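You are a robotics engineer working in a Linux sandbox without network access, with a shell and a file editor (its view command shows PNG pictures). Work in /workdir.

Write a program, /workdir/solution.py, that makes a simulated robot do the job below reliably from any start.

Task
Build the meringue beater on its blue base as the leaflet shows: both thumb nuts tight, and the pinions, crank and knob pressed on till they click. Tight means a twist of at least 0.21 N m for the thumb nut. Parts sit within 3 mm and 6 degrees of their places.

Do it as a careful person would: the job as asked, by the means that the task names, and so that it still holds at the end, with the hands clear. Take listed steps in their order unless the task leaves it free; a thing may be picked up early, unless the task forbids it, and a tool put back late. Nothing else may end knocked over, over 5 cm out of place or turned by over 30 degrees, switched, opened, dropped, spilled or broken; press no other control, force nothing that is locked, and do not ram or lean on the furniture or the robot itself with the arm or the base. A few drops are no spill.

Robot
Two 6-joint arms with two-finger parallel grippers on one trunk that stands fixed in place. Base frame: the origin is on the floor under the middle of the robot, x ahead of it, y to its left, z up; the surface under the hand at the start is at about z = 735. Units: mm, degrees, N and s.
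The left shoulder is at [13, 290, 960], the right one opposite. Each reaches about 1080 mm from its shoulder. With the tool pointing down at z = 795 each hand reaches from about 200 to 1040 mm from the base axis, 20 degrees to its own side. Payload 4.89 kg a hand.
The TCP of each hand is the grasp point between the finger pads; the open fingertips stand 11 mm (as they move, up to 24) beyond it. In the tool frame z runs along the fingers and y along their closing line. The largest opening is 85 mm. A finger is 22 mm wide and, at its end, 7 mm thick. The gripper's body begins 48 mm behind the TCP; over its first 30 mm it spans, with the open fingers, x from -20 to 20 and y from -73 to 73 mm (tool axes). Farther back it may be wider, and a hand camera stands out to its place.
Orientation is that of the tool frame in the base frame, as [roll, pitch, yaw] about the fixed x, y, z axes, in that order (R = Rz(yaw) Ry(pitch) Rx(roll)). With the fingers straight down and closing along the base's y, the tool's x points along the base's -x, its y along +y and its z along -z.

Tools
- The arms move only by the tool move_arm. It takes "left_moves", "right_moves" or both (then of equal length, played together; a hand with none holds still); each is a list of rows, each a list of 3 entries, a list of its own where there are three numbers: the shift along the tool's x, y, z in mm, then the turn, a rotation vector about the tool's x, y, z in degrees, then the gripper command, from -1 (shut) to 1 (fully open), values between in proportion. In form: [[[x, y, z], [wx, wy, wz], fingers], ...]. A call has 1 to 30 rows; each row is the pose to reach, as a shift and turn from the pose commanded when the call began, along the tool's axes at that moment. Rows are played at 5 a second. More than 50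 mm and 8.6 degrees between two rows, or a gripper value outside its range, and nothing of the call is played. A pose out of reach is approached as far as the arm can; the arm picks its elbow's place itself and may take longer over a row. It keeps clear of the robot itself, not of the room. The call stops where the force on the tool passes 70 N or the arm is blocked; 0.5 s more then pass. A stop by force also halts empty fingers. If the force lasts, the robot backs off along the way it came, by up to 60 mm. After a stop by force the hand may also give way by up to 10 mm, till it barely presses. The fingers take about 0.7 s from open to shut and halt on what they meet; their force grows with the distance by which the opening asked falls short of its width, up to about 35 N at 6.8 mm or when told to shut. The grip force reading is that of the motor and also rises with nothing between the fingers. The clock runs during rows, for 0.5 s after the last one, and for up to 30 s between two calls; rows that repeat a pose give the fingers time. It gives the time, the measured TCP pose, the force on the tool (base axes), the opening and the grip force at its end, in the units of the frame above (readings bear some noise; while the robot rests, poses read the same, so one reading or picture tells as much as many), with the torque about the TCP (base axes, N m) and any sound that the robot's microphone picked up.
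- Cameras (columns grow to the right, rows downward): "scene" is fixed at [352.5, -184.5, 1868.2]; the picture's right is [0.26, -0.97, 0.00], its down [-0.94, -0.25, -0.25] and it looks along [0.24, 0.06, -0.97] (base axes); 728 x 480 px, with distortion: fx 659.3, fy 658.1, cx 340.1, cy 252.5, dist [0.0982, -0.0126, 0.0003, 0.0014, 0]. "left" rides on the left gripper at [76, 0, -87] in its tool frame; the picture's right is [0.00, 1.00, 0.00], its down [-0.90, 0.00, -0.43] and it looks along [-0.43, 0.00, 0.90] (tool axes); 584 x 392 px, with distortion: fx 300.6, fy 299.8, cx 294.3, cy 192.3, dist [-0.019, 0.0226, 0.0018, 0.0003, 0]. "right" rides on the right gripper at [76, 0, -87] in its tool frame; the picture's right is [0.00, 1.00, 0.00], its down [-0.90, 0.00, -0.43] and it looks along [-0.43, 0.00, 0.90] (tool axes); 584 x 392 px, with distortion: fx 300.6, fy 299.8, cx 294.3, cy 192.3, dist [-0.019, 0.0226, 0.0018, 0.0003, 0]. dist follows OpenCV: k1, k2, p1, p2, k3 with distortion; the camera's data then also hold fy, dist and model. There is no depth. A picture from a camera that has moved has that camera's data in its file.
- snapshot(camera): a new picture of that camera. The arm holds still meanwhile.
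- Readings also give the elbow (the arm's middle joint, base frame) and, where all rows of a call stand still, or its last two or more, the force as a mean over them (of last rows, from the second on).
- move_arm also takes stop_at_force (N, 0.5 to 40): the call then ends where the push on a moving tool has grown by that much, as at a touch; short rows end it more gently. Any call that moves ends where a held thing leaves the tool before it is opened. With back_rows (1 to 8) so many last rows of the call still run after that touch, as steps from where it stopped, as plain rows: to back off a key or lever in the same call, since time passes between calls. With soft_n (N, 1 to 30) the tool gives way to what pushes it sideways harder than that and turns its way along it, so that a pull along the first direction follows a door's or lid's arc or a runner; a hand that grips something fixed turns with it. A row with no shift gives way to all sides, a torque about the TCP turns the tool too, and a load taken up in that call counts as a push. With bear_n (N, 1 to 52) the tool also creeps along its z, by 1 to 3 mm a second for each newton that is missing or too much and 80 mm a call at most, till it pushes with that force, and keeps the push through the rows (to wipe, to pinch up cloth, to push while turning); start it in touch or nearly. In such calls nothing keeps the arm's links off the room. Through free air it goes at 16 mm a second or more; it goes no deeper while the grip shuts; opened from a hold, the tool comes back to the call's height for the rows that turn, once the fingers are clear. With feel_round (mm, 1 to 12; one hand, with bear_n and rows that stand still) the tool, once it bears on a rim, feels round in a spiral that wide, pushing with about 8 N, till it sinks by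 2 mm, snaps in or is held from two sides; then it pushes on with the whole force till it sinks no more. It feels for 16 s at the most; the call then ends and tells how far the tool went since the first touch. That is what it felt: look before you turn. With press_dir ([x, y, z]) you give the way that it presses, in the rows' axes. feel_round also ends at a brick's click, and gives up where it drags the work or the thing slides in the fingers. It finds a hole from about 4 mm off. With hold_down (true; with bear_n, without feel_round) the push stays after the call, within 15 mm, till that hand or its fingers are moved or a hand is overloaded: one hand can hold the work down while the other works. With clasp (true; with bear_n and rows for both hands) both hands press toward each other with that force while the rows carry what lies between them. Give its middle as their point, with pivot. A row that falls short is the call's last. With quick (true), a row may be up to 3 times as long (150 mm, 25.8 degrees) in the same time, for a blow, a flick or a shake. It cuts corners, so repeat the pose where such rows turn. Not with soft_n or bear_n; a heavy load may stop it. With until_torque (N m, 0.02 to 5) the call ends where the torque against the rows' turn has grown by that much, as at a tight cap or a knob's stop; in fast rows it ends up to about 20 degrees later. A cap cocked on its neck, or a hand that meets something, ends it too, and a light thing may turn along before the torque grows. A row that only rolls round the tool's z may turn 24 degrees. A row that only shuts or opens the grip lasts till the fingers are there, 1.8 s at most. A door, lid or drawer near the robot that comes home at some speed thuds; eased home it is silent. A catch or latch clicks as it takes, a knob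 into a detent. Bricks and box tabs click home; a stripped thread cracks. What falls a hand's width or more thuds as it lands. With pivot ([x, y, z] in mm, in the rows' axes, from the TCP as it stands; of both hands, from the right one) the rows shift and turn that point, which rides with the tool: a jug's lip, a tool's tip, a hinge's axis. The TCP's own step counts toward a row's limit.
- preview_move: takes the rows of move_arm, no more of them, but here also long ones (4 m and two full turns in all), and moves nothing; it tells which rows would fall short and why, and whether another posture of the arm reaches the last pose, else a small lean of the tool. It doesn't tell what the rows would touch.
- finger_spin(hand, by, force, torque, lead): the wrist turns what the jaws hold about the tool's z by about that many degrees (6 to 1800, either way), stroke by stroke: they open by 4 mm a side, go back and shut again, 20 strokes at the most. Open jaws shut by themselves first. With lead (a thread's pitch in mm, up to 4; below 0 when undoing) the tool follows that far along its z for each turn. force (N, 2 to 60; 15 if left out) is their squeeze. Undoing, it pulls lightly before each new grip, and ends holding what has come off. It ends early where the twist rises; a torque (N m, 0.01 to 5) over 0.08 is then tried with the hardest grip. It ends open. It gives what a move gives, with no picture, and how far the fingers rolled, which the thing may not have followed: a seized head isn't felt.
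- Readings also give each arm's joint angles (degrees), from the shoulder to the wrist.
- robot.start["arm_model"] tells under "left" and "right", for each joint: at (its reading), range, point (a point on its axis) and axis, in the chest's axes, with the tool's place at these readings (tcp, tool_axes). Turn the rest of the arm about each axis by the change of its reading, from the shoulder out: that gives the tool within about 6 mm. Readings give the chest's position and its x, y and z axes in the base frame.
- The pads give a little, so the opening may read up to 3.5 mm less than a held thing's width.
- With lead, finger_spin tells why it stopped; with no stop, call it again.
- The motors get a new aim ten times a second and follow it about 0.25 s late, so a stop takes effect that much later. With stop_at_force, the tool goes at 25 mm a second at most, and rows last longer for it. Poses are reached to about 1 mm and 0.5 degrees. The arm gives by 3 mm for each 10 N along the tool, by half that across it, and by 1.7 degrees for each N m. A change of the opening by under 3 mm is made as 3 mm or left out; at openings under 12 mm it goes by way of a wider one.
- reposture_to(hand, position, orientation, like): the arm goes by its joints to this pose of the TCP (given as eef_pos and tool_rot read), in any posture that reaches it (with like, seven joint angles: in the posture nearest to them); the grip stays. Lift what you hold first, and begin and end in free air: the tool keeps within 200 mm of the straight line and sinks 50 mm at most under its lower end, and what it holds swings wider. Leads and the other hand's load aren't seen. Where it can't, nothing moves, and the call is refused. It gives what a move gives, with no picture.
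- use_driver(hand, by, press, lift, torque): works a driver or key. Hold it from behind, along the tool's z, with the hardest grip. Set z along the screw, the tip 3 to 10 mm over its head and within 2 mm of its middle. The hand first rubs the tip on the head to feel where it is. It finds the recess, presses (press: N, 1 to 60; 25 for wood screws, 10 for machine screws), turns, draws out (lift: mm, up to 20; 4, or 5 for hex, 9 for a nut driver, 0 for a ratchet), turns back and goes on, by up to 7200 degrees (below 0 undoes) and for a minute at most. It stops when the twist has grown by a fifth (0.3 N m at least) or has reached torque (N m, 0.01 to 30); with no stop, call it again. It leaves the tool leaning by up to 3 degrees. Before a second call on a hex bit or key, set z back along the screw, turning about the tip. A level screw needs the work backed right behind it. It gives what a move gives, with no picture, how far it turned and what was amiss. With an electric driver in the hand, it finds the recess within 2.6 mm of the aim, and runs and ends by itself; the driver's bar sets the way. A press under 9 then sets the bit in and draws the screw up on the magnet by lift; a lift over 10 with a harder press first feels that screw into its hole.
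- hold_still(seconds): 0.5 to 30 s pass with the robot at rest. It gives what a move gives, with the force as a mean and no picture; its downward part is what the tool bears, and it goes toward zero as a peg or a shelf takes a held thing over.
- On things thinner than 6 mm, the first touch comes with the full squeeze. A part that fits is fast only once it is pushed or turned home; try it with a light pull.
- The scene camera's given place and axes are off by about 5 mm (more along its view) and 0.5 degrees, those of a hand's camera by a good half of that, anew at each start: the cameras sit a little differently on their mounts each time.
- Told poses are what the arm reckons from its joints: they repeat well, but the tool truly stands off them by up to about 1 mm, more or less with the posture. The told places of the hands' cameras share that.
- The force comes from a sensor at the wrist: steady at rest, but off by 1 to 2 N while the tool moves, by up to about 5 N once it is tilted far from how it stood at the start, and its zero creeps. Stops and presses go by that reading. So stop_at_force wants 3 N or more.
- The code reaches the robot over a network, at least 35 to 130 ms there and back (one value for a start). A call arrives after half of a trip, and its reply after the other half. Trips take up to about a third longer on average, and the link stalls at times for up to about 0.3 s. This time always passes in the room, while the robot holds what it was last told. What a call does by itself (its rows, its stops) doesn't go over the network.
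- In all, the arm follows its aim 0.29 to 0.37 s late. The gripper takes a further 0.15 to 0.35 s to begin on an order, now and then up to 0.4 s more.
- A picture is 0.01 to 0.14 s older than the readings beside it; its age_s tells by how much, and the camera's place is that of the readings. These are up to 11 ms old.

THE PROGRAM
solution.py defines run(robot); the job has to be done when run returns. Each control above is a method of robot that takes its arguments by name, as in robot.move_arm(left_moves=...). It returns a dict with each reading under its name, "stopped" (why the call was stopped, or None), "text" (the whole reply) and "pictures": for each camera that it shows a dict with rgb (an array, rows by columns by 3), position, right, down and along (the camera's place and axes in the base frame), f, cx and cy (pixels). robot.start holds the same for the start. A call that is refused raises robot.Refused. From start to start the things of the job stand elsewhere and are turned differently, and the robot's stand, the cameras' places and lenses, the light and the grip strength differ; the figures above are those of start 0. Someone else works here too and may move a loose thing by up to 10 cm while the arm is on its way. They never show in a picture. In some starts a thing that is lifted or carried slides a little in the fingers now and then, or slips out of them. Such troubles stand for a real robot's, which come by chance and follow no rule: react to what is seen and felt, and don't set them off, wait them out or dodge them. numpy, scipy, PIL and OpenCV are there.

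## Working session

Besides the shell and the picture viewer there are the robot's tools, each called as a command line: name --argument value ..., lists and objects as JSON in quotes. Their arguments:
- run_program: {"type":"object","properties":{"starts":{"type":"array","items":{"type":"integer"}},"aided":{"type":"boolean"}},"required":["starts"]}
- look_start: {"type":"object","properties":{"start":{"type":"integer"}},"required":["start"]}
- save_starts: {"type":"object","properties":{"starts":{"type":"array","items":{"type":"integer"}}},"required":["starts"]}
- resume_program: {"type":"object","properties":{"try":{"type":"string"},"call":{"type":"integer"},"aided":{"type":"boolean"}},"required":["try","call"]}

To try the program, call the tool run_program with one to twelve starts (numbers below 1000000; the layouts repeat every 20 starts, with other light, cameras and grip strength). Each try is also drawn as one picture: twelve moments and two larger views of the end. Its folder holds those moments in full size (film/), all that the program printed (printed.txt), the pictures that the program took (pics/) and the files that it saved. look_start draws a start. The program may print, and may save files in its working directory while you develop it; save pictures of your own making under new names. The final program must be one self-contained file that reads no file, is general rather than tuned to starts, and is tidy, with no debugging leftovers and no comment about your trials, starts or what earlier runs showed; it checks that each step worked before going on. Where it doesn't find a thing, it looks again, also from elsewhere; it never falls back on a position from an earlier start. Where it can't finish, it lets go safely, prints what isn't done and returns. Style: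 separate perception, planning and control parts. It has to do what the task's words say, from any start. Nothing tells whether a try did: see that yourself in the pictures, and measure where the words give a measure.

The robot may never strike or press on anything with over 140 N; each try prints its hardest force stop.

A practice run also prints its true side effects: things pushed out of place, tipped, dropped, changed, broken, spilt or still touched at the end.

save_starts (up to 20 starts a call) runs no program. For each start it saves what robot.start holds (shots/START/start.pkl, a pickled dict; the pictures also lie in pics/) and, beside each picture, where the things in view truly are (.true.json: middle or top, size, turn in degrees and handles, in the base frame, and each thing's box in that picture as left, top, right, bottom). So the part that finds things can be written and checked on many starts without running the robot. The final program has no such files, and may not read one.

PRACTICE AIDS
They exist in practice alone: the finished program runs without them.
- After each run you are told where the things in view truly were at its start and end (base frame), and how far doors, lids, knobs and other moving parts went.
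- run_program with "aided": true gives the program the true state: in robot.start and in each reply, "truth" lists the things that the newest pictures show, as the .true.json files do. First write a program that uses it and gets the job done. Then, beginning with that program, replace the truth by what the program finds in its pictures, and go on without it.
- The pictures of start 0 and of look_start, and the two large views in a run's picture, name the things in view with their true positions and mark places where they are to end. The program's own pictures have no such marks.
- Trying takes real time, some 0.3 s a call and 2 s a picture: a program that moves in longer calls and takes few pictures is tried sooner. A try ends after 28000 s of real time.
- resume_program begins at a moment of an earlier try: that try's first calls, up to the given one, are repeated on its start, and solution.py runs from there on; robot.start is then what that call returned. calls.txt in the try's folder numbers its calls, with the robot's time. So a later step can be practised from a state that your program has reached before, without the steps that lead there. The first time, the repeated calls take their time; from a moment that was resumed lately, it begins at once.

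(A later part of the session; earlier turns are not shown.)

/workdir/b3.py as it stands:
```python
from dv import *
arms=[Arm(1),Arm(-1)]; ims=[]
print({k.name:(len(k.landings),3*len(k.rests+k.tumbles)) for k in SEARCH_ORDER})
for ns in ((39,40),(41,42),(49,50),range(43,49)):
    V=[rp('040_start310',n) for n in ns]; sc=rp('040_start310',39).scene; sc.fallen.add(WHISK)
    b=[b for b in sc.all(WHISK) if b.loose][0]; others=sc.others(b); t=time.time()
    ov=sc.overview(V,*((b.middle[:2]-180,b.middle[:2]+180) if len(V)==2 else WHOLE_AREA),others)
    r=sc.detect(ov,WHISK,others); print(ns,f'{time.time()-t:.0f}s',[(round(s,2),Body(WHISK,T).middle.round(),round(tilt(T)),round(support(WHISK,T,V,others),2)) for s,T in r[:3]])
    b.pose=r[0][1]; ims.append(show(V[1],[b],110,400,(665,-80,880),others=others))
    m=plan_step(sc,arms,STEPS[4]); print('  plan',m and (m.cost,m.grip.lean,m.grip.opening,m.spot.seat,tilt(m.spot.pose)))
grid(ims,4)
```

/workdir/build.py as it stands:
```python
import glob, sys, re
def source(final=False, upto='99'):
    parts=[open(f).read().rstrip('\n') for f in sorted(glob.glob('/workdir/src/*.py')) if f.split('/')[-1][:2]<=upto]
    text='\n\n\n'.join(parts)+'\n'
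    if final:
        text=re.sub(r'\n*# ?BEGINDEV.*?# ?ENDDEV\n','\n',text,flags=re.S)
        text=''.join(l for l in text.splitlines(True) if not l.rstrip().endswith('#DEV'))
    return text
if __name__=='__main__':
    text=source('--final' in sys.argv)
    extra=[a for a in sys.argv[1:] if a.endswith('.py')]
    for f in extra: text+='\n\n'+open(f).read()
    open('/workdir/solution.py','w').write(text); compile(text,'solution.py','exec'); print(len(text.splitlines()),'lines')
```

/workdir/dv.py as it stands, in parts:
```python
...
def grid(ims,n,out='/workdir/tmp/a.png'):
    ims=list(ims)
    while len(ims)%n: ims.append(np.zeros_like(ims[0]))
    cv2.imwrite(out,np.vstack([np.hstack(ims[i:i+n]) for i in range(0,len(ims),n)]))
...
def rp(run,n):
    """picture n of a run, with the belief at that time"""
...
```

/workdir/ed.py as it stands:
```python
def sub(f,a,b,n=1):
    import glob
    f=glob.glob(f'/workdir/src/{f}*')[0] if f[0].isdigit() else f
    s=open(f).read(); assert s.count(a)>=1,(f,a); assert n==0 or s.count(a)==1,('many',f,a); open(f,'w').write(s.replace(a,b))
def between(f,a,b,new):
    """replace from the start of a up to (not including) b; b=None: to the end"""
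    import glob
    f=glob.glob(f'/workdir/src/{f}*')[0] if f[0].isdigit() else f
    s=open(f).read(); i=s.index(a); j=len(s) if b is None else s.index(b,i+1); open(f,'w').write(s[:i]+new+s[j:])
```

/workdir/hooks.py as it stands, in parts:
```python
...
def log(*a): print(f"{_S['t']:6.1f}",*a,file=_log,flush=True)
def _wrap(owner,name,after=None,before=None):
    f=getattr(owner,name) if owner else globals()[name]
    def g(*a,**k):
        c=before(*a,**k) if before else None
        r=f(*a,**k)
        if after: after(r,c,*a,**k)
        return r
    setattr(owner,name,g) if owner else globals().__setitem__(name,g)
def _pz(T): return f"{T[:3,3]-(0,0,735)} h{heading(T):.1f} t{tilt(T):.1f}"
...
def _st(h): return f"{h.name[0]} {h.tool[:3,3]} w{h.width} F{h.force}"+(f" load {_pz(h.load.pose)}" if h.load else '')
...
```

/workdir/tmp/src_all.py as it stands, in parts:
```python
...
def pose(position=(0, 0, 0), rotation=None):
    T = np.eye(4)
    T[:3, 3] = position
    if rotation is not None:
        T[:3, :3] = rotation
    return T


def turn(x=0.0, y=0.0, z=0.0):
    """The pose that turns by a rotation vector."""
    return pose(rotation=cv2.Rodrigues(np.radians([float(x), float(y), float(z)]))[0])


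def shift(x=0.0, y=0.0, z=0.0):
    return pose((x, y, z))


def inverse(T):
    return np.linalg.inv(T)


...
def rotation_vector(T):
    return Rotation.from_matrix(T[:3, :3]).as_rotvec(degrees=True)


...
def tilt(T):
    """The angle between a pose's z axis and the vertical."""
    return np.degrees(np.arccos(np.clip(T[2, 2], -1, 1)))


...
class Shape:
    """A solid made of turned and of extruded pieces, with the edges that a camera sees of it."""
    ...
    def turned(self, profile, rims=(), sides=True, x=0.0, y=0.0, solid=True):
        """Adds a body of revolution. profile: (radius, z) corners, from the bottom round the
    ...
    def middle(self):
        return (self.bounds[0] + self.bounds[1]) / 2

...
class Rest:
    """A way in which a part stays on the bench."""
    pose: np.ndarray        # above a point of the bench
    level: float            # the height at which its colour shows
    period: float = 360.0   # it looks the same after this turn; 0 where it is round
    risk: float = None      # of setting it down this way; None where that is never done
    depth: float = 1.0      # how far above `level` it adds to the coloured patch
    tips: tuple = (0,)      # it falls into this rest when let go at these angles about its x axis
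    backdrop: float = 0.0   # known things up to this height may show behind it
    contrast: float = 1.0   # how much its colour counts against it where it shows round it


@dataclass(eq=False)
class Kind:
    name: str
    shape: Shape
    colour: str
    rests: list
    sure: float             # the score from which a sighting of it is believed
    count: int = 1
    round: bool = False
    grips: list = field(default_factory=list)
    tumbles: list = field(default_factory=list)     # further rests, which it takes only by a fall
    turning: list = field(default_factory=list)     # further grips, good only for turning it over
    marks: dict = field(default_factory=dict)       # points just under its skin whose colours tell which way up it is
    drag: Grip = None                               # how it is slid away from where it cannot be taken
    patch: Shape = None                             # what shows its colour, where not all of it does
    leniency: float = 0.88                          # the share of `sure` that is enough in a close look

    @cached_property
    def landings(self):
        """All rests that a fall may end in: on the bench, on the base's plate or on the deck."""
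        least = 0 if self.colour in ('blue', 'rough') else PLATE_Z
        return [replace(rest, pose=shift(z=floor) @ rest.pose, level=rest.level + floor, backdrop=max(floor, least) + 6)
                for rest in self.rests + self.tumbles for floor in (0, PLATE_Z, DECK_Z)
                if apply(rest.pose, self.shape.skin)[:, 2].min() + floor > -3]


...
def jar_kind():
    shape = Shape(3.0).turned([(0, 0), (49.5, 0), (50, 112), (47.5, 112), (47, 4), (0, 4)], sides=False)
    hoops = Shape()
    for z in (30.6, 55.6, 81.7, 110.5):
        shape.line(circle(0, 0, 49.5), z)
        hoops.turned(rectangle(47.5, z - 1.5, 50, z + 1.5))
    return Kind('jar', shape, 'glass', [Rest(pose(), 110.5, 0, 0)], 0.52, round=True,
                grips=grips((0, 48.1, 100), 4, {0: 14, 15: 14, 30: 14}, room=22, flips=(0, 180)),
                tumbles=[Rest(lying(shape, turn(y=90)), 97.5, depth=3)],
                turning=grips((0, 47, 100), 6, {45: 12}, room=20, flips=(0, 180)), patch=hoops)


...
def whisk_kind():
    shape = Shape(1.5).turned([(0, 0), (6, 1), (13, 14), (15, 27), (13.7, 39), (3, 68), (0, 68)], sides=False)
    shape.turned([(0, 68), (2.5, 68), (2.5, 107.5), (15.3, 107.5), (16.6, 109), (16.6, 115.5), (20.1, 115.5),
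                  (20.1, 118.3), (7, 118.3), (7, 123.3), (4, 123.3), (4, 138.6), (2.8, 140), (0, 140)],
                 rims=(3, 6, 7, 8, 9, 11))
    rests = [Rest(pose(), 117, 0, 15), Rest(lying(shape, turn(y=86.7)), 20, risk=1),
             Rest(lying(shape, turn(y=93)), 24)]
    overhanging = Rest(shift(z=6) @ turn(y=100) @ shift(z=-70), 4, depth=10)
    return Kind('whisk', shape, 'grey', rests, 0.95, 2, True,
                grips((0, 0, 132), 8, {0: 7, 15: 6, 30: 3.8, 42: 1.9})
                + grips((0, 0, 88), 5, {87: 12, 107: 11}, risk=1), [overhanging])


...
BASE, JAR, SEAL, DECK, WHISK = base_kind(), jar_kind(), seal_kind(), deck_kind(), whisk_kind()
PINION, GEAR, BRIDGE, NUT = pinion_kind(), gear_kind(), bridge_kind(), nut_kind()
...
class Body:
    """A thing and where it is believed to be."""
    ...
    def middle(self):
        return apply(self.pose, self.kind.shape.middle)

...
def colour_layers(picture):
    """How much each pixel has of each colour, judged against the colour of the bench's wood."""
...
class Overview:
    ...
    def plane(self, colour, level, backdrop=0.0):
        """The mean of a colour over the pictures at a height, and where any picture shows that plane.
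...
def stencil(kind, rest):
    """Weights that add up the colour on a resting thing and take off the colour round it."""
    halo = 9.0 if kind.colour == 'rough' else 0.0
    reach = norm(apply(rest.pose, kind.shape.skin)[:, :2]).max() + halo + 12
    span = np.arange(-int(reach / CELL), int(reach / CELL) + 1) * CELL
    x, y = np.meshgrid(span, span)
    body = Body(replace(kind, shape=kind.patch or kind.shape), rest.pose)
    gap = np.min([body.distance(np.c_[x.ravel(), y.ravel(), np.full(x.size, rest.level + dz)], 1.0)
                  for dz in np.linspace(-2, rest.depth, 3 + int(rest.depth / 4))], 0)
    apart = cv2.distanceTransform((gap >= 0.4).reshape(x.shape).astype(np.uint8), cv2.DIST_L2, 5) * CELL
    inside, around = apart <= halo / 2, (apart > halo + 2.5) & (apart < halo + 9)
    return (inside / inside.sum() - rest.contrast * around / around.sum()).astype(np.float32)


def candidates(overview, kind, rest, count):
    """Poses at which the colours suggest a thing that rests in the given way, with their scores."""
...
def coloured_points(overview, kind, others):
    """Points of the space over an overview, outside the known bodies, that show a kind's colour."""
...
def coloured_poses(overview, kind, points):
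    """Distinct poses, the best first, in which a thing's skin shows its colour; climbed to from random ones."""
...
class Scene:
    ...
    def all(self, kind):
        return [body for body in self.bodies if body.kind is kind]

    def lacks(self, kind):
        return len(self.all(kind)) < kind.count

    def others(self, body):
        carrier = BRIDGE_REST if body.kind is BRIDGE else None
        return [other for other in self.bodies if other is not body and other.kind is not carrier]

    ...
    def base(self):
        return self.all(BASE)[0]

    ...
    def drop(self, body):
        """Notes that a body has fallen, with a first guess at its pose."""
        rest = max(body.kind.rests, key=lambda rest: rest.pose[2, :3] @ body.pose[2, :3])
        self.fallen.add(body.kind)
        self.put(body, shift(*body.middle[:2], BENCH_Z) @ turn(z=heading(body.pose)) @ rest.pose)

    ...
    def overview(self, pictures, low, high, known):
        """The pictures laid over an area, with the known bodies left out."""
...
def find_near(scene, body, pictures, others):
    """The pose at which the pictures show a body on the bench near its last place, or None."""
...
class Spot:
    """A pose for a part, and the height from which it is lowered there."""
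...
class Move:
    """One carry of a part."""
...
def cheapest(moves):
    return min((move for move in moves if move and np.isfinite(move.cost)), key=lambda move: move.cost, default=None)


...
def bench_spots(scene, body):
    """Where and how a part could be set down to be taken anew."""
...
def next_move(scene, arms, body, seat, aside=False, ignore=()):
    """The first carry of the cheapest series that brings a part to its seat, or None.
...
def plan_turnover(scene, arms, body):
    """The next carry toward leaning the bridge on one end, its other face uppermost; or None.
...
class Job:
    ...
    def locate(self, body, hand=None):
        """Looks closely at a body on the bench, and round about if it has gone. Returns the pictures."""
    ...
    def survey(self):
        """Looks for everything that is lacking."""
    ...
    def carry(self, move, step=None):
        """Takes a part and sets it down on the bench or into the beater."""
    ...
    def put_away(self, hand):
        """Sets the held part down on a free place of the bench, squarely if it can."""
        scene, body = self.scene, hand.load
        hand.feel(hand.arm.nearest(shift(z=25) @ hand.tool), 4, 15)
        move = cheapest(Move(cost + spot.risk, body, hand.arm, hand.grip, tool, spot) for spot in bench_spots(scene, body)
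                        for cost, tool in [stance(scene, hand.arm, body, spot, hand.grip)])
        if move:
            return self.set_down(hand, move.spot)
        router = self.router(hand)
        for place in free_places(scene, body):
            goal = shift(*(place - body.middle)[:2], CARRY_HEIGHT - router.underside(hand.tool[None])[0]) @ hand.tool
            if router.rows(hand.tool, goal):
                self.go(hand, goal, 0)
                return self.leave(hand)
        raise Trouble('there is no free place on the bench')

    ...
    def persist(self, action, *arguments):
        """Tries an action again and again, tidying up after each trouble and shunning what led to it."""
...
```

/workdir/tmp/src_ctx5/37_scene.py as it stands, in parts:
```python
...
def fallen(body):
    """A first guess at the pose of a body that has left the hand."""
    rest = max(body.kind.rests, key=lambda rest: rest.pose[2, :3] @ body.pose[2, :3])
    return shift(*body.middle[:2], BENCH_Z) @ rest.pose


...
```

View /workdir/tmp/a.png

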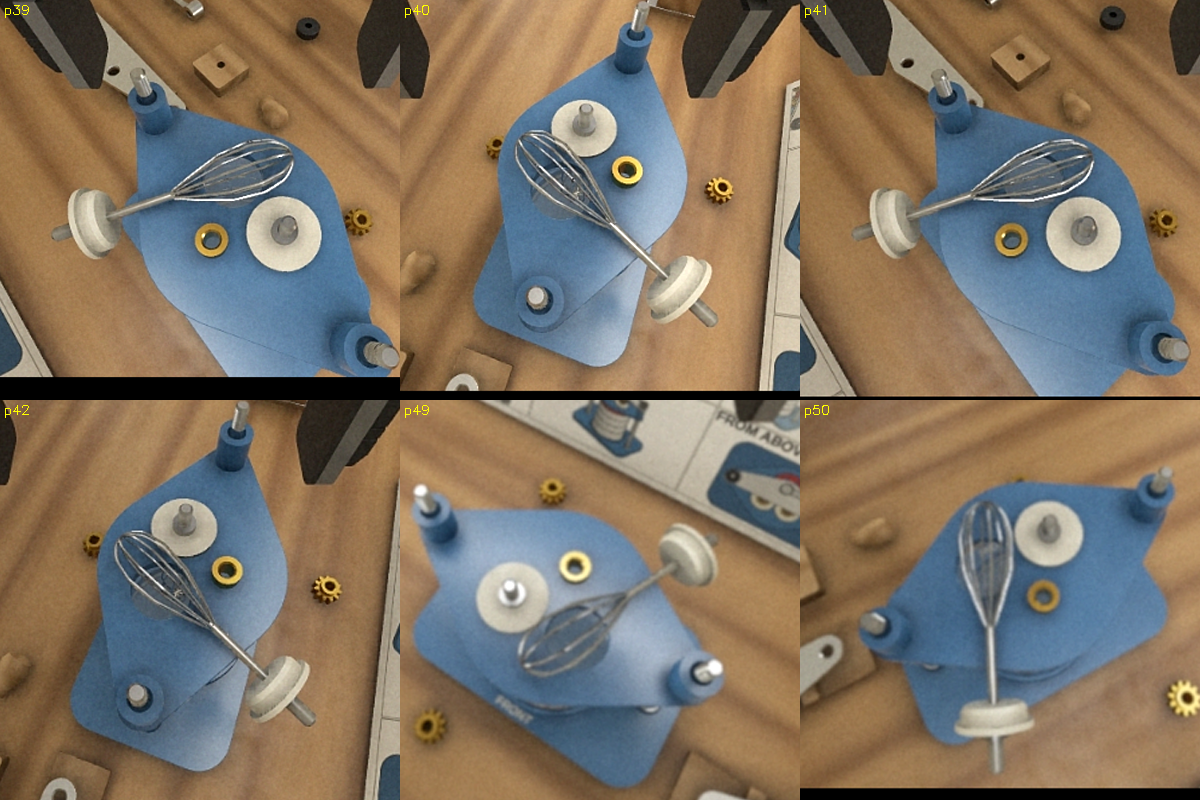

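```bash
cd /workdir && cat > b4.py <<'E'
from dv import *
ims=[]
for ns in ((39,40),(49,50),range(43,49)):
    V=[rp('040_start310',n) for n in ns]; sc=rp('040_start310',39).scene; sc.fallen.add(WHISK)
    b=[b for b in sc.all(WHISK) if b.loose][0]; others=sc.others(b)
    c=np.array([670,-90.]); ov=sc.overview(V,c-120,c+120,others)
    rest=WHISK.landings[-1]
    pl,seen=ov.plane('grey',rest.level,rest.backdrop)
    print(rest.level,rest.backdrop,[(round(s,2),Body(WHISK,T).middle.round()) for s,T in candidates(ov,WHISK,rest,4)])
    im=np.dstack([pl,pl,np.maximum(pl,~seen*0.5)]); ims.append(cv2.resize((im*255).astype(np.uint8),(400,400),interpolation=cv2.INTER_NEAREST))
    g=colour_layers(V[1])['grey']; ims.append(cv2.resize((np.dstack([g]*3)*255).astype(np.uint8),(400,400)))
    pts=coloured_points(ov,WHISK,others); print(len(pts),pts.mean(0))
    print([(Body(WHISK,T).middle.round(),round(tilt(T))) for T in coloured_poses(ov,WHISK,pts)[:12]])
st=stencil(WHISK,rest); st=np.clip(st/np.abs(st).max()*127+127,0,255).astype(np.uint8); ims.append(cv2.resize(np.dstack([st]*3),(400,400)))
grid(ims,4)
E
python3 b4.py | head -c 6000
```

```text
144.5 146.5 [(0.36, array([683., -77., 882.])), (0.32, array([ 689., -147.,  882.])), (0.31, array([ 747., -129.,  882.])), (0.31, array([747., -87., 882.]))]
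1783 [ 694.96 -135.43  827.1 ]
[(array([686., -80., 880.]), 105), (array([ 722., -143.,  814.]), 35), (array([677., -74., 885.]), 78), (array([ 730., -142.,  812.]), 145), (array([ 719., -110.,  828.]), 3), (array([ 720., -116.,  829.]), 174), (array([ 725., -129.,  818.]), 159), (array([679., -93., 889.]), 110), (array([ 721., -101.,  809.]), 20), (array([683., -88., 880.]), 129), (array([ 720., -102.,  804.]), 169), (array([670., -81., 887.]), 65)]
144.5 146.5 [(0.35, array([683., -77., 882.])), (0.33, array([721., -71., 882.])), (0.31, array([ 675., -121.,  882.])), (0.31, array([ 755., -109.,  882.]))]
2254 [ 711.36 -109.22  821.  ]
[(array([ 622., -281.,  773.]), 86), (array([ 622., -269.,  778.]), 98), (array([ 735., -117.,  831.]), 24), (array([684., -81., 878.]), 106), (array([ 738., -117.,  827.]), 155), (array([ 720., -114.,  832.]), 174), (array([ 628., -246.,  805.]), 135), (array([677., -75., 882.]), 72), (array([ 720., -112.,  825.]), 3), (array([ 621., -264.,  797.]), 60), (array([685., -79., 877.]), 119), (array([ 630., -250.,  813.]), 35)]
144.5 146.5 [(0.43, array([ 687., -141.,  882.])), (0.42, array([751., -87., 882.])), (0.4, array([ 605., -209.,  882.])), (0.39, array([ 753., -113.,  882.]))]
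2509 [ 719.04 -110.83  826.17]
[(array([ 614., -270.,  769.]), 90), (array([ 619., -284.,  769.]), 89), (array([756., -93., 804.]), 149), (array([ 735., -103.,  841.]), 150), (array([760., -92., 797.]), 37), (array([ 739., -104.,  833.]), 26), (array([ 605., -269.,  820.]), 18), (array([ 621., -266.,  790.]), 112), (array([ 605., -219.,  781.]), 110), (array([ 621., -213.,  776.]), 81), (array([ 717., -112.,  875.]), 151), (array([ 723., -106.,  869.]), 28)]
```

View /workdir/tmp/a.png

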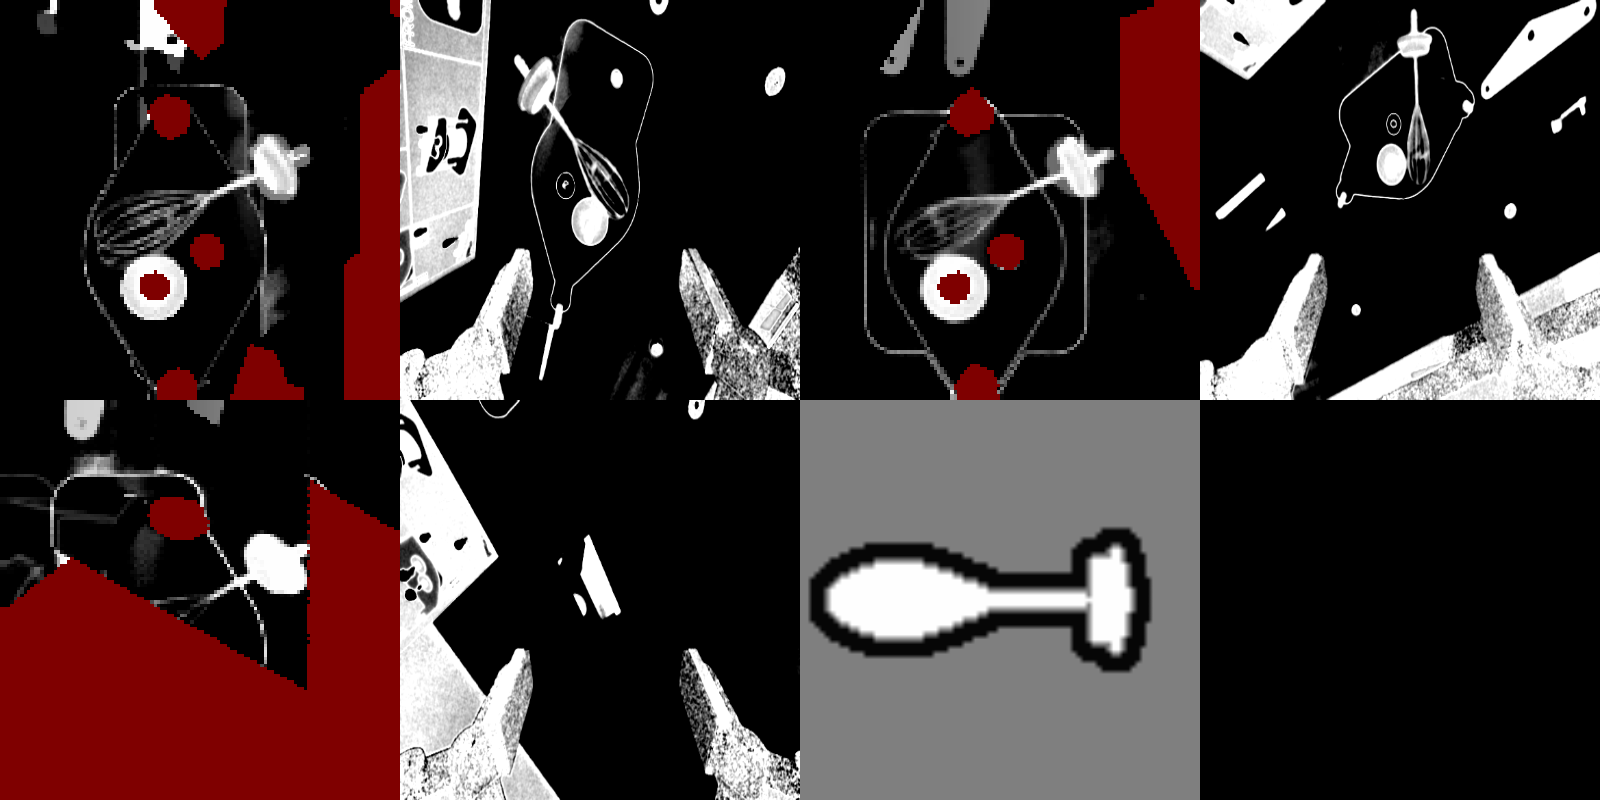

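```bash
cd /workdir && cat > e.py <<'E'
from ed import *
sub('20',"""    contrast: float = 1.0   # how much its colour counts against it where it shows round it
""","""    contrast: float = 1.0   # how much its colour counts against it where it shows round it
    patch: Shape = None     # what shows its colour, where not all of it does
""")
sub('20',"""    patch: Shape = None                             # what shows its colour, where not all of it does
""","")
sub('20',"[Rest(pose(), 110.5, 0, 0)], 0.52","[Rest(pose(), 110.5, 0, 0, patch=hoops)], 0.52")
sub('20',"97.5, depth=3)]","97.5, depth=3, patch=hoops)]")
sub('20',"room=20, flips=(0, 180)), patch=hoops)","room=20, flips=(0, 180)))")
sub('35',"shape=kind.patch or kind.shape","shape=rest.patch or kind.shape")
sub('20',"""    shape.turned([(0, 68), (2.5, 68), (2.5, 107.5), (15.3, 107.5), (16.6, 109), (16.6, 115.5), (20.1, 115.5),
                  (20.1, 118.3), (7, 118.3), (7, 123.3), (4, 123.3), (4, 138.6), (2.8, 140), (0, 140)],
                 rims=(3, 6, 7, 8, 9, 11))
""","""    stem = [(0, 68), (2.5, 68), (2.5, 107.5), (15.3, 107.5), (16.6, 109), (16.6, 115.5), (20.1, 115.5),
            (20.1, 118.3), (7, 118.3), (7, 123.3), (4, 123.3), (4, 138.6), (2.8, 140), (0, 140)]
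    shape.turned(stem, rims=(3, 6, 7, 8, 9, 11))
""")
sub('20',"@ shift(z=-70), 4, depth=10)","@ shift(z=-70), 0, depth=10, patch=Shape().turned(stem))")
sub('60',"""        move = cheapest(Move(cost + spot.risk, body, hand.arm, hand.grip, tool, spot) for spot in bench_spots(scene, body)
                        for""","""        move = cheapest(Move(cost + spot.risk, body, hand.arm, hand.grip, tool, spot)
                        for spot in bench_spots(scene, body)
                        for""")
E
python3 e.py && python3 b3.py | head -c 5000
```

```text
{'leaflet': (3, 3), 'base': (3, 3), 'deck': (3, 3), 'rack': (3, 3), 'seal': (6, 6), 'gear': (9, 9), 'bridge': (6, 6), 'jar': (6, 6), 'nut': (12, 12), 'pinion': (12, 12), 'whisk': (10, 12), 'crank': (12, 12), 'block': (3, 3), 'knob': (6, 6)}
(39, 40) 6s [(np.float64(1.35), array([675., -92., 881.]), 99, np.float64(0.66)), (np.float64(0.78), array([ 635., -201.,  805.]), 0, np.float64(0.16)), (np.float64(0.53), array([ 723., -122.,  805.]), 0, np.float64(0.08))]
  plan (np.float64(14.802221999416986), 42, 24.0, True, np.float64(0.055041160791264566))
(41, 42) 7s [(np.float64(1.33), array([675., -92., 881.]), 99, np.float64(0.61)), (np.float64(0.75), array([ 636., -202.,  805.]), 0, np.float64(0.18)), (np.float64(0.74), array([ 719., -125.,  767.]), 85, np.float64(0.17))]
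  plan (np.float64(14.83784201147337), 42, 24.0, True, np.float64(0.055041160791264566))
(49, 50) 6s [(np.float64(1.28), array([676., -92., 880.]), 99, np.float64(0.55)), (np.float64(0.71), array([ 729., -112.,  805.]), 0, np.float64(0.12)), (np.float64(0.03), array([ 698., -155.,  899.]), 114, np.float64(0.07))]
  plan (np.float64(14.918047074890303), 42, 24.0, True, np.float64(0.055041160791264566))
range(43, 49) 10s [(np.float64(1.35), array([676., -92., 881.]), 99, np.float64(0.61)), (np.float64(0.98), array([ 739., -100.,  806.]), 27, np.float64(0.29)), (np.float64(0.83), array([743., -68., 873.]), 72, np.float64(0.29))]
  plan (np.float64(14.71606951689747), 42, 24.0, True, np.float64(0.055041160791264566))
```

View /workdir/tmp/a.png

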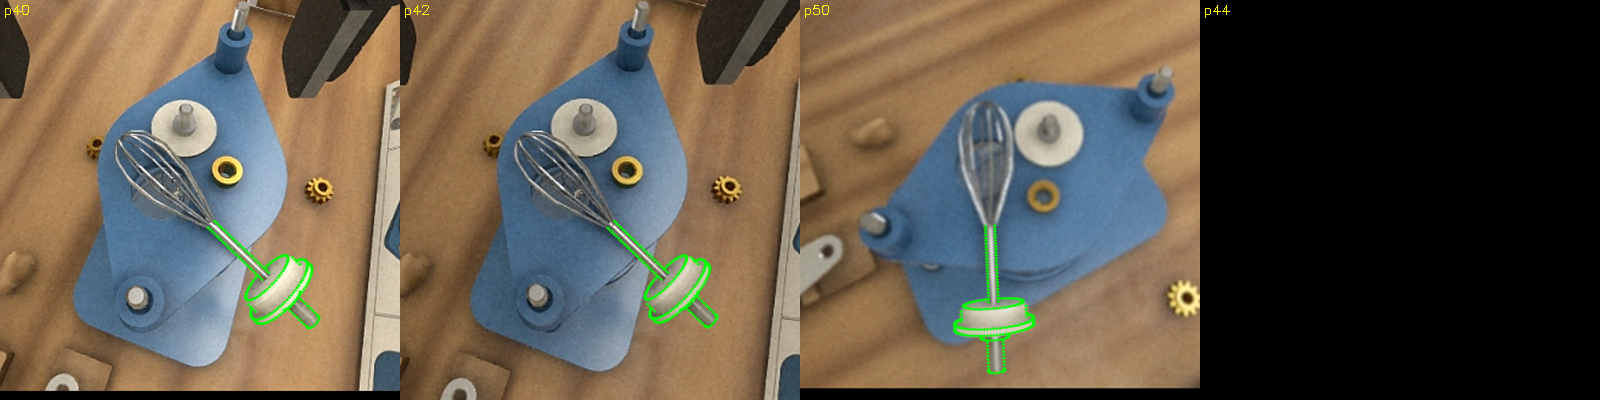

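```bash
cd /workdir && cat src/45_moves.py src/50_control.py
```

```text
# ----------------------------------------------------------------------------
# Planning, part 2: which hand takes a part how, and where it is set down between
# ----------------------------------------------------------------------------

REGRIP_COST = 7.0
TURNOVER_ATTEMPTS = 6
AWKWARD = 8.0               # the cost of a stance with hardly any room or reach to spare


@dataclass(eq=False)
class Spot:
    """A pose for a part, and the height from which it is lowered there."""
    pose: np.ndarray
    rise: float = 20.0
    seat: bool = False
    risk: float = 0.0
    settled: np.ndarray = None      # the pose that it falls into, where that is another one
    margin: float = 0.3             # the fingers stay this far above the bench; more where they have to come back


@dataclass(eq=False)
class Move:
    """One carry of a part."""
    cost: float
    body: Body
    arm: Arm
    grip: Grip
    pick: np.ndarray
    spot: Spot


def cheapest(moves):
    return min((move for move in moves if move and np.isfinite(move.cost)), key=lambda move: move.cost, default=None)


def stance(scene, arm, body, spot, grip, ignore=()):
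    """The cost and the tool pose of the best way to hold a part at a spot, or (inf, None)."""
    spins = np.arange(0, 360, 15) if body.kind.round or grip.width == 0 else (0,)
    tools = np.array([spot.pose @ turn(z=spin) for spin in spins]) @ inverse(grip.held)
    lifted = [shift(z=spot.rise * t) @ tools for t in (0.5, 1)]
    usable = arm.reaches(arm.coordinates(tools)) & arm.reaches(arm.coordinates(lifted[1])) & (tools[:, 2, 2] < -0.4)
    tools, lifted = tools[usable], [poses[usable] for poses in lifted]
    if not len(tools):
        return np.inf, None
    ignore = [body, *ignore]
    ways = [(tools @ shift(z=-back), grip.opening) for back in (STRAIGHT / 2, STRAIGHT)]
    ways += [(arm.nearest(tools @ shift(z=-back)), grip.opening) for back in (2 * STRAIGHT, BACK_OFF)]
    ways += [(tools @ shift(z=fingertip(grip.width) - fingertip(grip.opening)), grip.opening), (tools, grip.width)]
    ways += [(poses, grip.width) for poses in lifted]
    found = np.array([gaps(scene, arm, poses, opening, ignore) for poses, opening in ways])
    things, bench = found[:, 0].min(0), found[:, 1].min(0)
    costs = (arm.effort(arm.coordinates(lifted[1])) + np.degrees(np.arccos(-tools[:, 2, 2].clip(-1, 1))) / 25
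             + 8 * np.maximum(1 - things / 14, 0) ** 2 + np.maximum(1 - things / FAR, 0) + distrust(scene, tools))
    costs[(things < 0.5) | (bench < spot.margin)] = np.inf
    if not np.isfinite(costs).any():
        return np.inf, None
    return costs.min() + spot.seat * grip.lean / 12, tools[costs.argmin()]


def lifts_freely(scene, body, ignore=()):
    """Whether no loose part lies on a body, or stands where it would be brushed on the way up."""
    heights = np.r_[6, 12, np.arange(20, 150, 8)]
    points = spread(np.array([shift(z=height) for height in heights]), load_balls(body.kind, body.pose))
    others = [b for b in scene.bodies if b is not body and b not in ignore and b.loose]
    return (gaps_to(others, points, np.zeros(points.shape[1])) > np.where(heights < 20, 0, 4)).all()


def free_places(scene, body, count=3):
    """Roomy points of the bench, within easy reach of both hands and apart from each other."""
    grid = np.array([(x, y, BENCH_Z) for x in np.arange(360, 900, 20.0) for y in np.arange(-420, 421, 20.0)])
    columns = grid[:, None] + np.outer([4, 12, 20, 50, 120], UP)
    room = scene.bench.to_edge(grid) - 30
    for other in scene.bodies:
        if other is not body:
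            room = np.minimum(room, other.distance(columns.reshape(-1, 3)).reshape(len(grid), -1).min(1))
    low, high = body.kind.shape.bounds
    room = room - (high - low)[:2].max() / 2
    merit = np.where(room > 25, np.minimum(room, 90) - 0.12 * norm(grid[:, :2] - (560, 0)), -np.inf)
    places = []
    while len(places) < count and np.isfinite(merit.max()):
        places.append(grid[merit.argmax()])
        merit[norm(grid - places[-1]) < 150] = -np.inf
    return places


def bench_spots(scene, body):
    """Where and how a part could be set down to be taken anew."""
    spots, shape = [], body.kind.shape
    tumbles = body.kind.tumbles if body.kind in scene.fallen else []
    rests = [rest for rest in body.kind.rests + tumbles if rest.risk is not None]
    for place, rest, angle in product(free_places(scene, body), rests, (0, 90, 180, 270)):
        for tip in rest.tips:
            if angle and body.kind.round and tilt(rest.pose) + abs(tip) < 10:
                continue
            settled = shift(*place) @ turn(z=angle) @ rest.pose
            raised = shift(z=-apply(turn(x=tip), shape.skin)[:, 2].min()) @ turn(x=tip)
            spots.append(Spot(settled @ raised, risk=rest.risk, settled=settled if tip else None, margin=0.7))
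    return spots


def next_move(scene, arms, body, seat, aside=False, ignore=()):
    """The first carry of the cheapest series that brings a part to its seat, or None.
    With `aside`, that first carry ends on the bench."""
    if not lifts_freely(scene, body, ignore):
        return None
    kind, here = body.kind, Spot(body.pose)
    holds = list(product(arms, kind.grips + (kind.turning if kind in scene.fallen else [])))

    def table(spot):
        return np.array([np.inf if spot.seat and grip not in kind.grips
                         else stance(scene, arm, body, spot, grip, ignore)[0] + grip.risk / 2 for arm, grip in holds])

    if table(here).min() > AWKWARD:
        holds += [(arm, form) for arm, grip in product(arms, kind.grips + kind.turning) for form in grip.cramped()
                  if np.isfinite(stance(scene, arm, body, here, form, ignore)[0])]
    picks = table(here)
    if not np.isfinite(picks).any():
        return None
    spots, tables, onward = [seat], [table(seat)], np.zeros(1)
    if aside or (picks + tables[0]).min() > REGRIP_COST + 4:
        spots += bench_spots(scene, body)
        tables += [table(spot) for spot in spots[1:]]
        leaving = [t if spot.settled is None else table(Spot(spot.settled)) for t, spot in zip(tables, spots)]
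        carries = (np.array(leaving)[:, None] + np.array(tables)).min(2)
        carries += np.array([REGRIP_COST + spot.risk for spot in spots])[:, None]
        onward = np.r_[0, np.full(len(spots) - 1, 1000.0 if aside else np.inf)]
        for _ in range(3):
            onward = np.minimum(onward, (carries + onward).min(1))
        if aside:
            onward[0] = np.inf
    costs = picks + np.array(tables) + onward[:, None]
    if not np.isfinite(costs).any():
        return None
    spot, hold = np.unravel_index(costs.argmin(), costs.shape)
    arm, grip = holds[hold]
    return Move(costs.min(), body, arm, grip, stance(scene, arm, body, here, grip, ignore)[1], spots[spot])


def blocker(scene, arms, body, seat):
    """The loose part that has to be moved before this one can be brought to its seat, or None."""
    near = [other for other in scene.bodies if other is not body and other.loose]
    near.sort(key=lambda other: other.distance(apply(body.pose, body.kind.shape.skin)).min())
    for count in range(1, 4):
        if next_move(scene, arms, body, seat, ignore=near[:count]):
            return near[count - 1]
    return None


def move_aside(scene, arms, body):
    """A carry that takes a part to a free place on the bench, or None."""
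    step = next(step for step in STEPS if step.kind is body.kind)
    return next_move(scene, arms, body, Spot(scene.base.pose @ shift(*step.seat), step.rise, seat=True), aside=True)


def plan_drag(scene, arms, body):
    """A slide of a flat part, under the shut fingertips, to a place with room round it; or None."""
    others, moves = [other for other in scene.bodies if other is not body], []
    for arm in arms if body.kind.drag else ():
        cost, tool = stance(scene, arm, body, Spot(body.pose), body.kind.drag)
        for distance, angle in product((30, 50, 80, 120), range(0, 360, 20)) if tool is not None else ():
            path = np.array([shift(*apply(turn(z=angle), (way, 0, 0))) for way in np.linspace(0, distance, 13)])
            points = spread(path, load_balls(body.kind, body.pose))
            free = gaps_to(others, points, np.zeros(points.shape[1]))
            if (free.min() > min(free[0], 3) - 0.5 and free[-1] > 15 and scene.bench.to_edge(points).min() > 30
                    and gaps(scene, arm, path @ tool, 0, [body])[0].min() > 1):
                moves.append(Move(cost + distance / 20 - min(free[-1], 40) / 5, body, arm, body.kind.drag, tool,
                                  Spot(path[-1] @ body.pose, rise=0)))
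    return cheapest(moves)


def plan_turnover(scene, arms, body):
    """The next carry toward leaning the bridge on one end, its other face uppermost; or None.
    As the hand sinks on, that end slides away and the other one swivels between the pads."""
    def cost(spot):
        return min(stance(scene, arm, body, spot, grip)[0] for arm, grip in product(arms, BRIDGE.turning))

    flats = [shift(*place) @ turn(z=angle) for place, angle in product(free_places(scene, body), range(0, 360, 30))]
    leanings = [shift(-22 * side) @ lying(BRIDGE.shape, turn(y=240 * side)) for side in (1, -1)]
    return cheapest(next_move(scene, arms, body, min((Spot(T @ leaning, settled=T) for T in flats), key=cost))
                    for leaning in leanings if flats)


def plan_step(scene, arms, step):
    """The next carry toward a step of the leaflet, or None."""
    seat = Spot(scene.seat(step), step.rise, seat=True)
    parts = [body for body in scene.all(step.kind) if body.loose]
    blockers = filter(None, (blocker(scene, arms, body, seat) for body in parts))
    overturned = step.kind is BRIDGE and scene.bridge_overturned and len(scene.shunned) < TURNOVER_ATTEMPTS
    return (cheapest(plan_turnover(scene, arms, body) for body in parts if overturned)
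            or cheapest(next_move(scene, arms, body, seat) for body in parts)
            or cheapest(move_aside(scene, arms, body) for body in blockers)
            or cheapest(plan_drag(scene, arms, body) for body in parts))


def hemmed_in(scene, arms):
    """The parts that would be hard to take once the beater has grown beside them."""
    result = []
    for body in scene.bodies:
        turns = [index for index, step in enumerate(STEPS) if step.kind is body.kind]
        if turns and norm((body.middle - scene.base.middle)[:2]) < 220:
            later = copy(scene)
            later.bodies = [other for other in scene.bodies if not other.loose]
            later.bodies += [Body(step.kind, scene.base.pose @ shift(*step.seat)) for step in STEPS[:turns[-1]]]
            if all(stance(later, arm, body, Spot(body.pose), grip)[0] > AWKWARD
                   for arm, grip in product(arms, body.kind.grips)):
                result.append(body)
    return result


def out_of_reach(arms, base):
    """How far the base's pose puts the farthest press or turn beyond the reach of an upright hand."""
    tools = np.array([base @ shift(*step.seat) @ shift(z=step.rise + 2) @ inverse(grip.held)
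                      for step in STEPS for grip in (step.press, step.screw) if grip])
    return np.min([norm(arm.coordinates(tools)[:, 1:3]) - arm.STRETCH for arm in arms], axis=0).max()


def tow_goal(scene, arms):
    """The nearest pose of the base in which all of the beater is within reach."""
    for distance, angle in product(range(4, 150, 2), (0, 15, -15, 30, -30, 45, -45)):
        goal = shift(*apply(turn(z=angle), (-distance, 0, 0))) @ scene.base.pose
        if out_of_reach(arms, goal) < -4:
            break
    return goal


def plan_tow(scene, arms, goal):
    """A pull on the post that is farthest from its place at the goal, or on the leading one; or None."""
    base, moves = scene.base, []
    for arm, grip in product(arms, BASE.grips):
        post, tool = apply(base.pose, grip.point), base.pose @ inverse(grip.held)
        way = (apply(goal, grip.point) - post) * (1, 1, 0)
        spot = Spot(shift(*way) @ base.pose, rise=0)
        if norm(way) > 3.5 and gaps(scene, arm, tool[None], grip.opening)[0] > 2:
            cost = sum(stance(scene, arm, base, end, grip, scene.beater)[0] for end in (Spot(base.pose), spot))
            merit = norm(way) + 0.1 * (post - base.middle) @ unit(way) + 8 * abs(tool[:3, 1] @ unit(way))
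            moves.append(Move(cost - merit, base, arm, grip, tool, spot))
    return cheapest(moves)


def plan_hold(scene, arms, step, choice):
    """The best of the given grips on a part that is on the beater, with its arm and tool pose; or None."""
    body, moves = scene.built[step.name], []
    spot = Spot(shift(*body.pose[:3, 3]) @ turn(z=heading(body.pose)), rise=5, seat=True)
    for arm, grip in product(arms, choice):
        cost, tool = stance(scene, arm, body, spot, grip, [scene.built.get(step.host)])
        moves.append(Move(cost + grip.risk, body, arm, grip, tool, spot))
    return cheapest(moves)
# ----------------------------------------------------------------------------
# Control: one arm with its gripper and camera
# ----------------------------------------------------------------------------

ROWS_PER_CALL = 30
TOUCH = 6.0                 # N; a guarded move ends at this push
PRESS_FORCES = (20, 30, 40, 47, 52)
BEDDING_FORCES = (30, 40, 50)
NUT_TORQUE, NUT_PITCH = 0.3, 1.25


class Trouble(Exception):
    """Something did not go as planned."""


class Slip(Trouble):
    """What the hand held has left it."""


class Hand:
    def __init__(self, robot, name, side):
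        self.robot, self.name, self.arm = robot, name, Arm(side)
        self.mount, self.mount_quality = NOMINAL_MOUNT, 0.0
        self.load = self.grip = self.held = None
        self.clicked = False
        self.read(robot.start)
        self.opening = FULL_OPENING

    def read(self, reply):
        angles = reply[f'{self.name}_tool_rot']
        self.tool = pose(reply[f'{self.name}_eef_pos'], Rotation.from_euler('xyz', angles, degrees=True).as_matrix())
        self.width = reply[f'{self.name}_width']
        self.force = np.array(reply[f'{self.name}_ft_force'])
        self.stopped = reply.get('stopped')
        self.clicked |= any(sound in str(reply.get('heard')) for sound in ('snap', 'click'))
        if self.load:
            self.load.pose = self.tool @ self.held

    def holds(self, grip):
        return max(grip.width - 4, 1) < self.width < grip.width + 3

    def play(self, poses, **options):
        """Moves through closely spaced poses. Returns whether it got to the last one."""
        fingers = float(np.clip(2 * self.opening / FULL_OPENING - 1, -1, 1))
        for first in range(0, len(poses), ROWS_PER_CALL):
            steps = [inverse(self.tool) @ T for T in poses[first:first + ROWS_PER_CALL]]
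            rows = [[step[:3, 3].tolist(), rotation_vector(step).tolist(), fingers] for step in steps]
            self.read(self.robot.move_arm(**{f'{self.name}_moves': rows}, **options))
            if self.load and not self.holds(self.grip):
                raise Slip(f'the {self.load.kind.name} slipped out of the fingers')
            if self.stopped:
                return False
        return True

    def rows_to(self, target, step):
        way = inverse(self.tool) @ target
        count = int(max(norm(way[:3, 3]) / step, norm(rotation_vector(way)) / ROW_TURN)) + 1
        return [blend(self.tool, target, (k + 1) / count) for k in range(count)]

    def off(self, target):
        return norm((target - self.tool)[:3, 3])

    def follow(self, rows):
        """Moves through rows that should touch nothing, and comes to rest."""
        arrived = self.play(rows + rows[-1:])
        if arrived and self.off(rows[-1]) > 1.5:
            arrived = self.play([self.tool] * 2) and self.play(self.rows_to(rows[-1], 8))
        if not arrived or self.off(rows[-1]) > 4:
            raise Trouble(f'the {self.name} hand was held up on its way')

    def move(self, target, step=8.0):
        self.follow(self.rows_to(target, step))

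    def feel(self, target, step=4.0, force=TOUCH):
        """Moves straight toward a pose until it touches something. Returns how far short it stays."""
        self.play(self.rows_to(target, step) + [target], stop_at_force=force)
        return self.off(target)

    def bear(self, force, rows=6, **options):
        """Pushes straight down with a force."""
        self.play([self.tool] * rows, bear_n=force, press_dir=(-UP @ self.tool[:3, :3]).tolist(), **options)

    def sink(self, force):
        """Pushes straight down with a force for as long as the tool gives way."""
        for _ in range(8):
            before = self.tool[2, 3]
            self.bear(force)
            if before - self.tool[2, 3] < 2:
                break

    def slide(self, way):
        """Moves sideways while it bears on what lies under the fingertips."""
        self.play([self.tool] * 3 + self.rows_to(shift(*way) @ self.tool, 4), bear_n=8)

    def set_jaws(self, opening):
        if abs(opening - self.opening) > 1:
            self.opening = opening
            self.play([self.tool] * 3)

    def take(self, body, grip):
        """Shuts the fingers on a body, which centres it between them."""
        x, _, z = apply(inverse(self.tool) @ body.pose, grip.point) - apply(grip.held, grip.point)
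        self.set_jaws(0)
        if not self.holds(grip):
            raise Trouble(f'the fingers missed the {body.kind.name}')
        self.load, self.grip, self.held = body, grip, shift(x, 0, z) @ grip.held

    def let_go(self):
        self.load = None
        self.set_jaws(self.grip.opening)

    def press_home(self):
        """Pushes harder and harder until something has clicked."""
        for force in PRESS_FORCES:
            self.bear(force, rows=8)
            if self.clicked:
                break

    def twist(self, degrees):
        """Turns what stands between the open fingers, as far as it goes lightly."""
        self.set_jaws(0)
        target = self.tool @ turn(z=degrees)
        self.play(self.rows_to(target, 8) + [target], until_torque=0.15)
        self.let_go()

    def spin(self, degrees):
        """Screws down what lies between the fingers. Returns whether it came tight."""
        self.read(self.robot.finger_spin(hand=self.name, by=degrees, force=15, torque=NUT_TORQUE, lead=NUT_PITCH))
        self.opening = self.width
        return 'torque' in (self.stopped or '')

    def shoot(self):
        data = self.robot.snapshot(camera=self.name)['pictures'][self.name]
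        return Picture(data, self.tool, self.mount, self.width)

    def calibrate(self, pictures):
        """Learns how the camera sits from pictures of the open hand, and returns them corrected."""
        mount, quality = find_mount([picture.data for picture in pictures])
        if quality > self.mount_quality:
            self.mount, self.mount_quality = mount, quality
        return [Picture(picture.data, picture.tool, self.mount, picture.opening) for picture in pictures]
```

```bash
cd /workdir && python3 - <<'E'
from dv import *
V=[rp('040_start310',n) for n in (39,40)]; sc=V[0].scene; sc.fallen.add(WHISK)
b=[b for b in sc.all(WHISK) if b.loose][0]; others=sc.others(b)
T=find_near(sc,b,V,others); R=inverse(sc.base.pose)@T
print(R[:3,3].round(1).tolist(),rotation_vector(R).round(1).tolist())
open('inj14.py','w').write(f'''
_ACROSS=shift(z=1.5)@shift(*{R[:3,3].round(1).tolist()})@turn(*{rotation_vector(R).round(1).tolist()})
'''+'''
def _truth(n='gear bridge'):
    return [(x['centre'],x['yaw'],x['tilt']) for x in _S.get('truth') or [] if x['name']==n]
def _right(j):
    sc=j.scene
    for _ in range(5):
        if sc.lacks(BRIDGE): j.survey()
        b=sc.all(BRIDGE)[0]; j.locate(b); log('TURN state',sc.bridge_overturned,_pz(b.pose),_truth())
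        if not sc.bridge_overturned: return
        m=plan_turnover(sc,j.arms,b)
        if not m: log('TURN none'); return
        j.carry(m)
_wrap(Job,'leave',before=lambda j,h: log('LEAVE',_st(h)))
def _lay(j):
    sc=j.scene; b=[b for b in sc.all(WHISK) if b.loose][0]
    for _ in range(3):
        spot=Spot(sc.base.pose@_ACROSS); m=next_move(sc,j.arms,b,spot)
        if not m: log('ACROSS none'); return
        j.carry(m)
        if m.spot is spot:
            sc.drop(b); j.locate(b); log('ACROSS',_pz(b.pose),_truth('beater whisk')); return
_fit=Job.fit_part
def _fit2(j,step):
    sc=j.scene
    if step.name=='right whisk' and not _S.get('w'):
        _S['w']=1; _lay(j)
    if step.name=='bridge' and not _S.get('b'):
        _S['b']=1; sc.fallen.add(BRIDGE); sc.bridge_overturned=True
        try: j.persist(_right,j)
        finally: sc.bridge_overturned^=True
    return _fit(j,step)
Job.fit_part=_fit2
ATTEMPTS=8
''')
E
python3 build.py hooks.py inj14.py
```

```text
[5.6, -41.4, 157.7] [-56.8, 86.5, 48.3]
2775 lines
```

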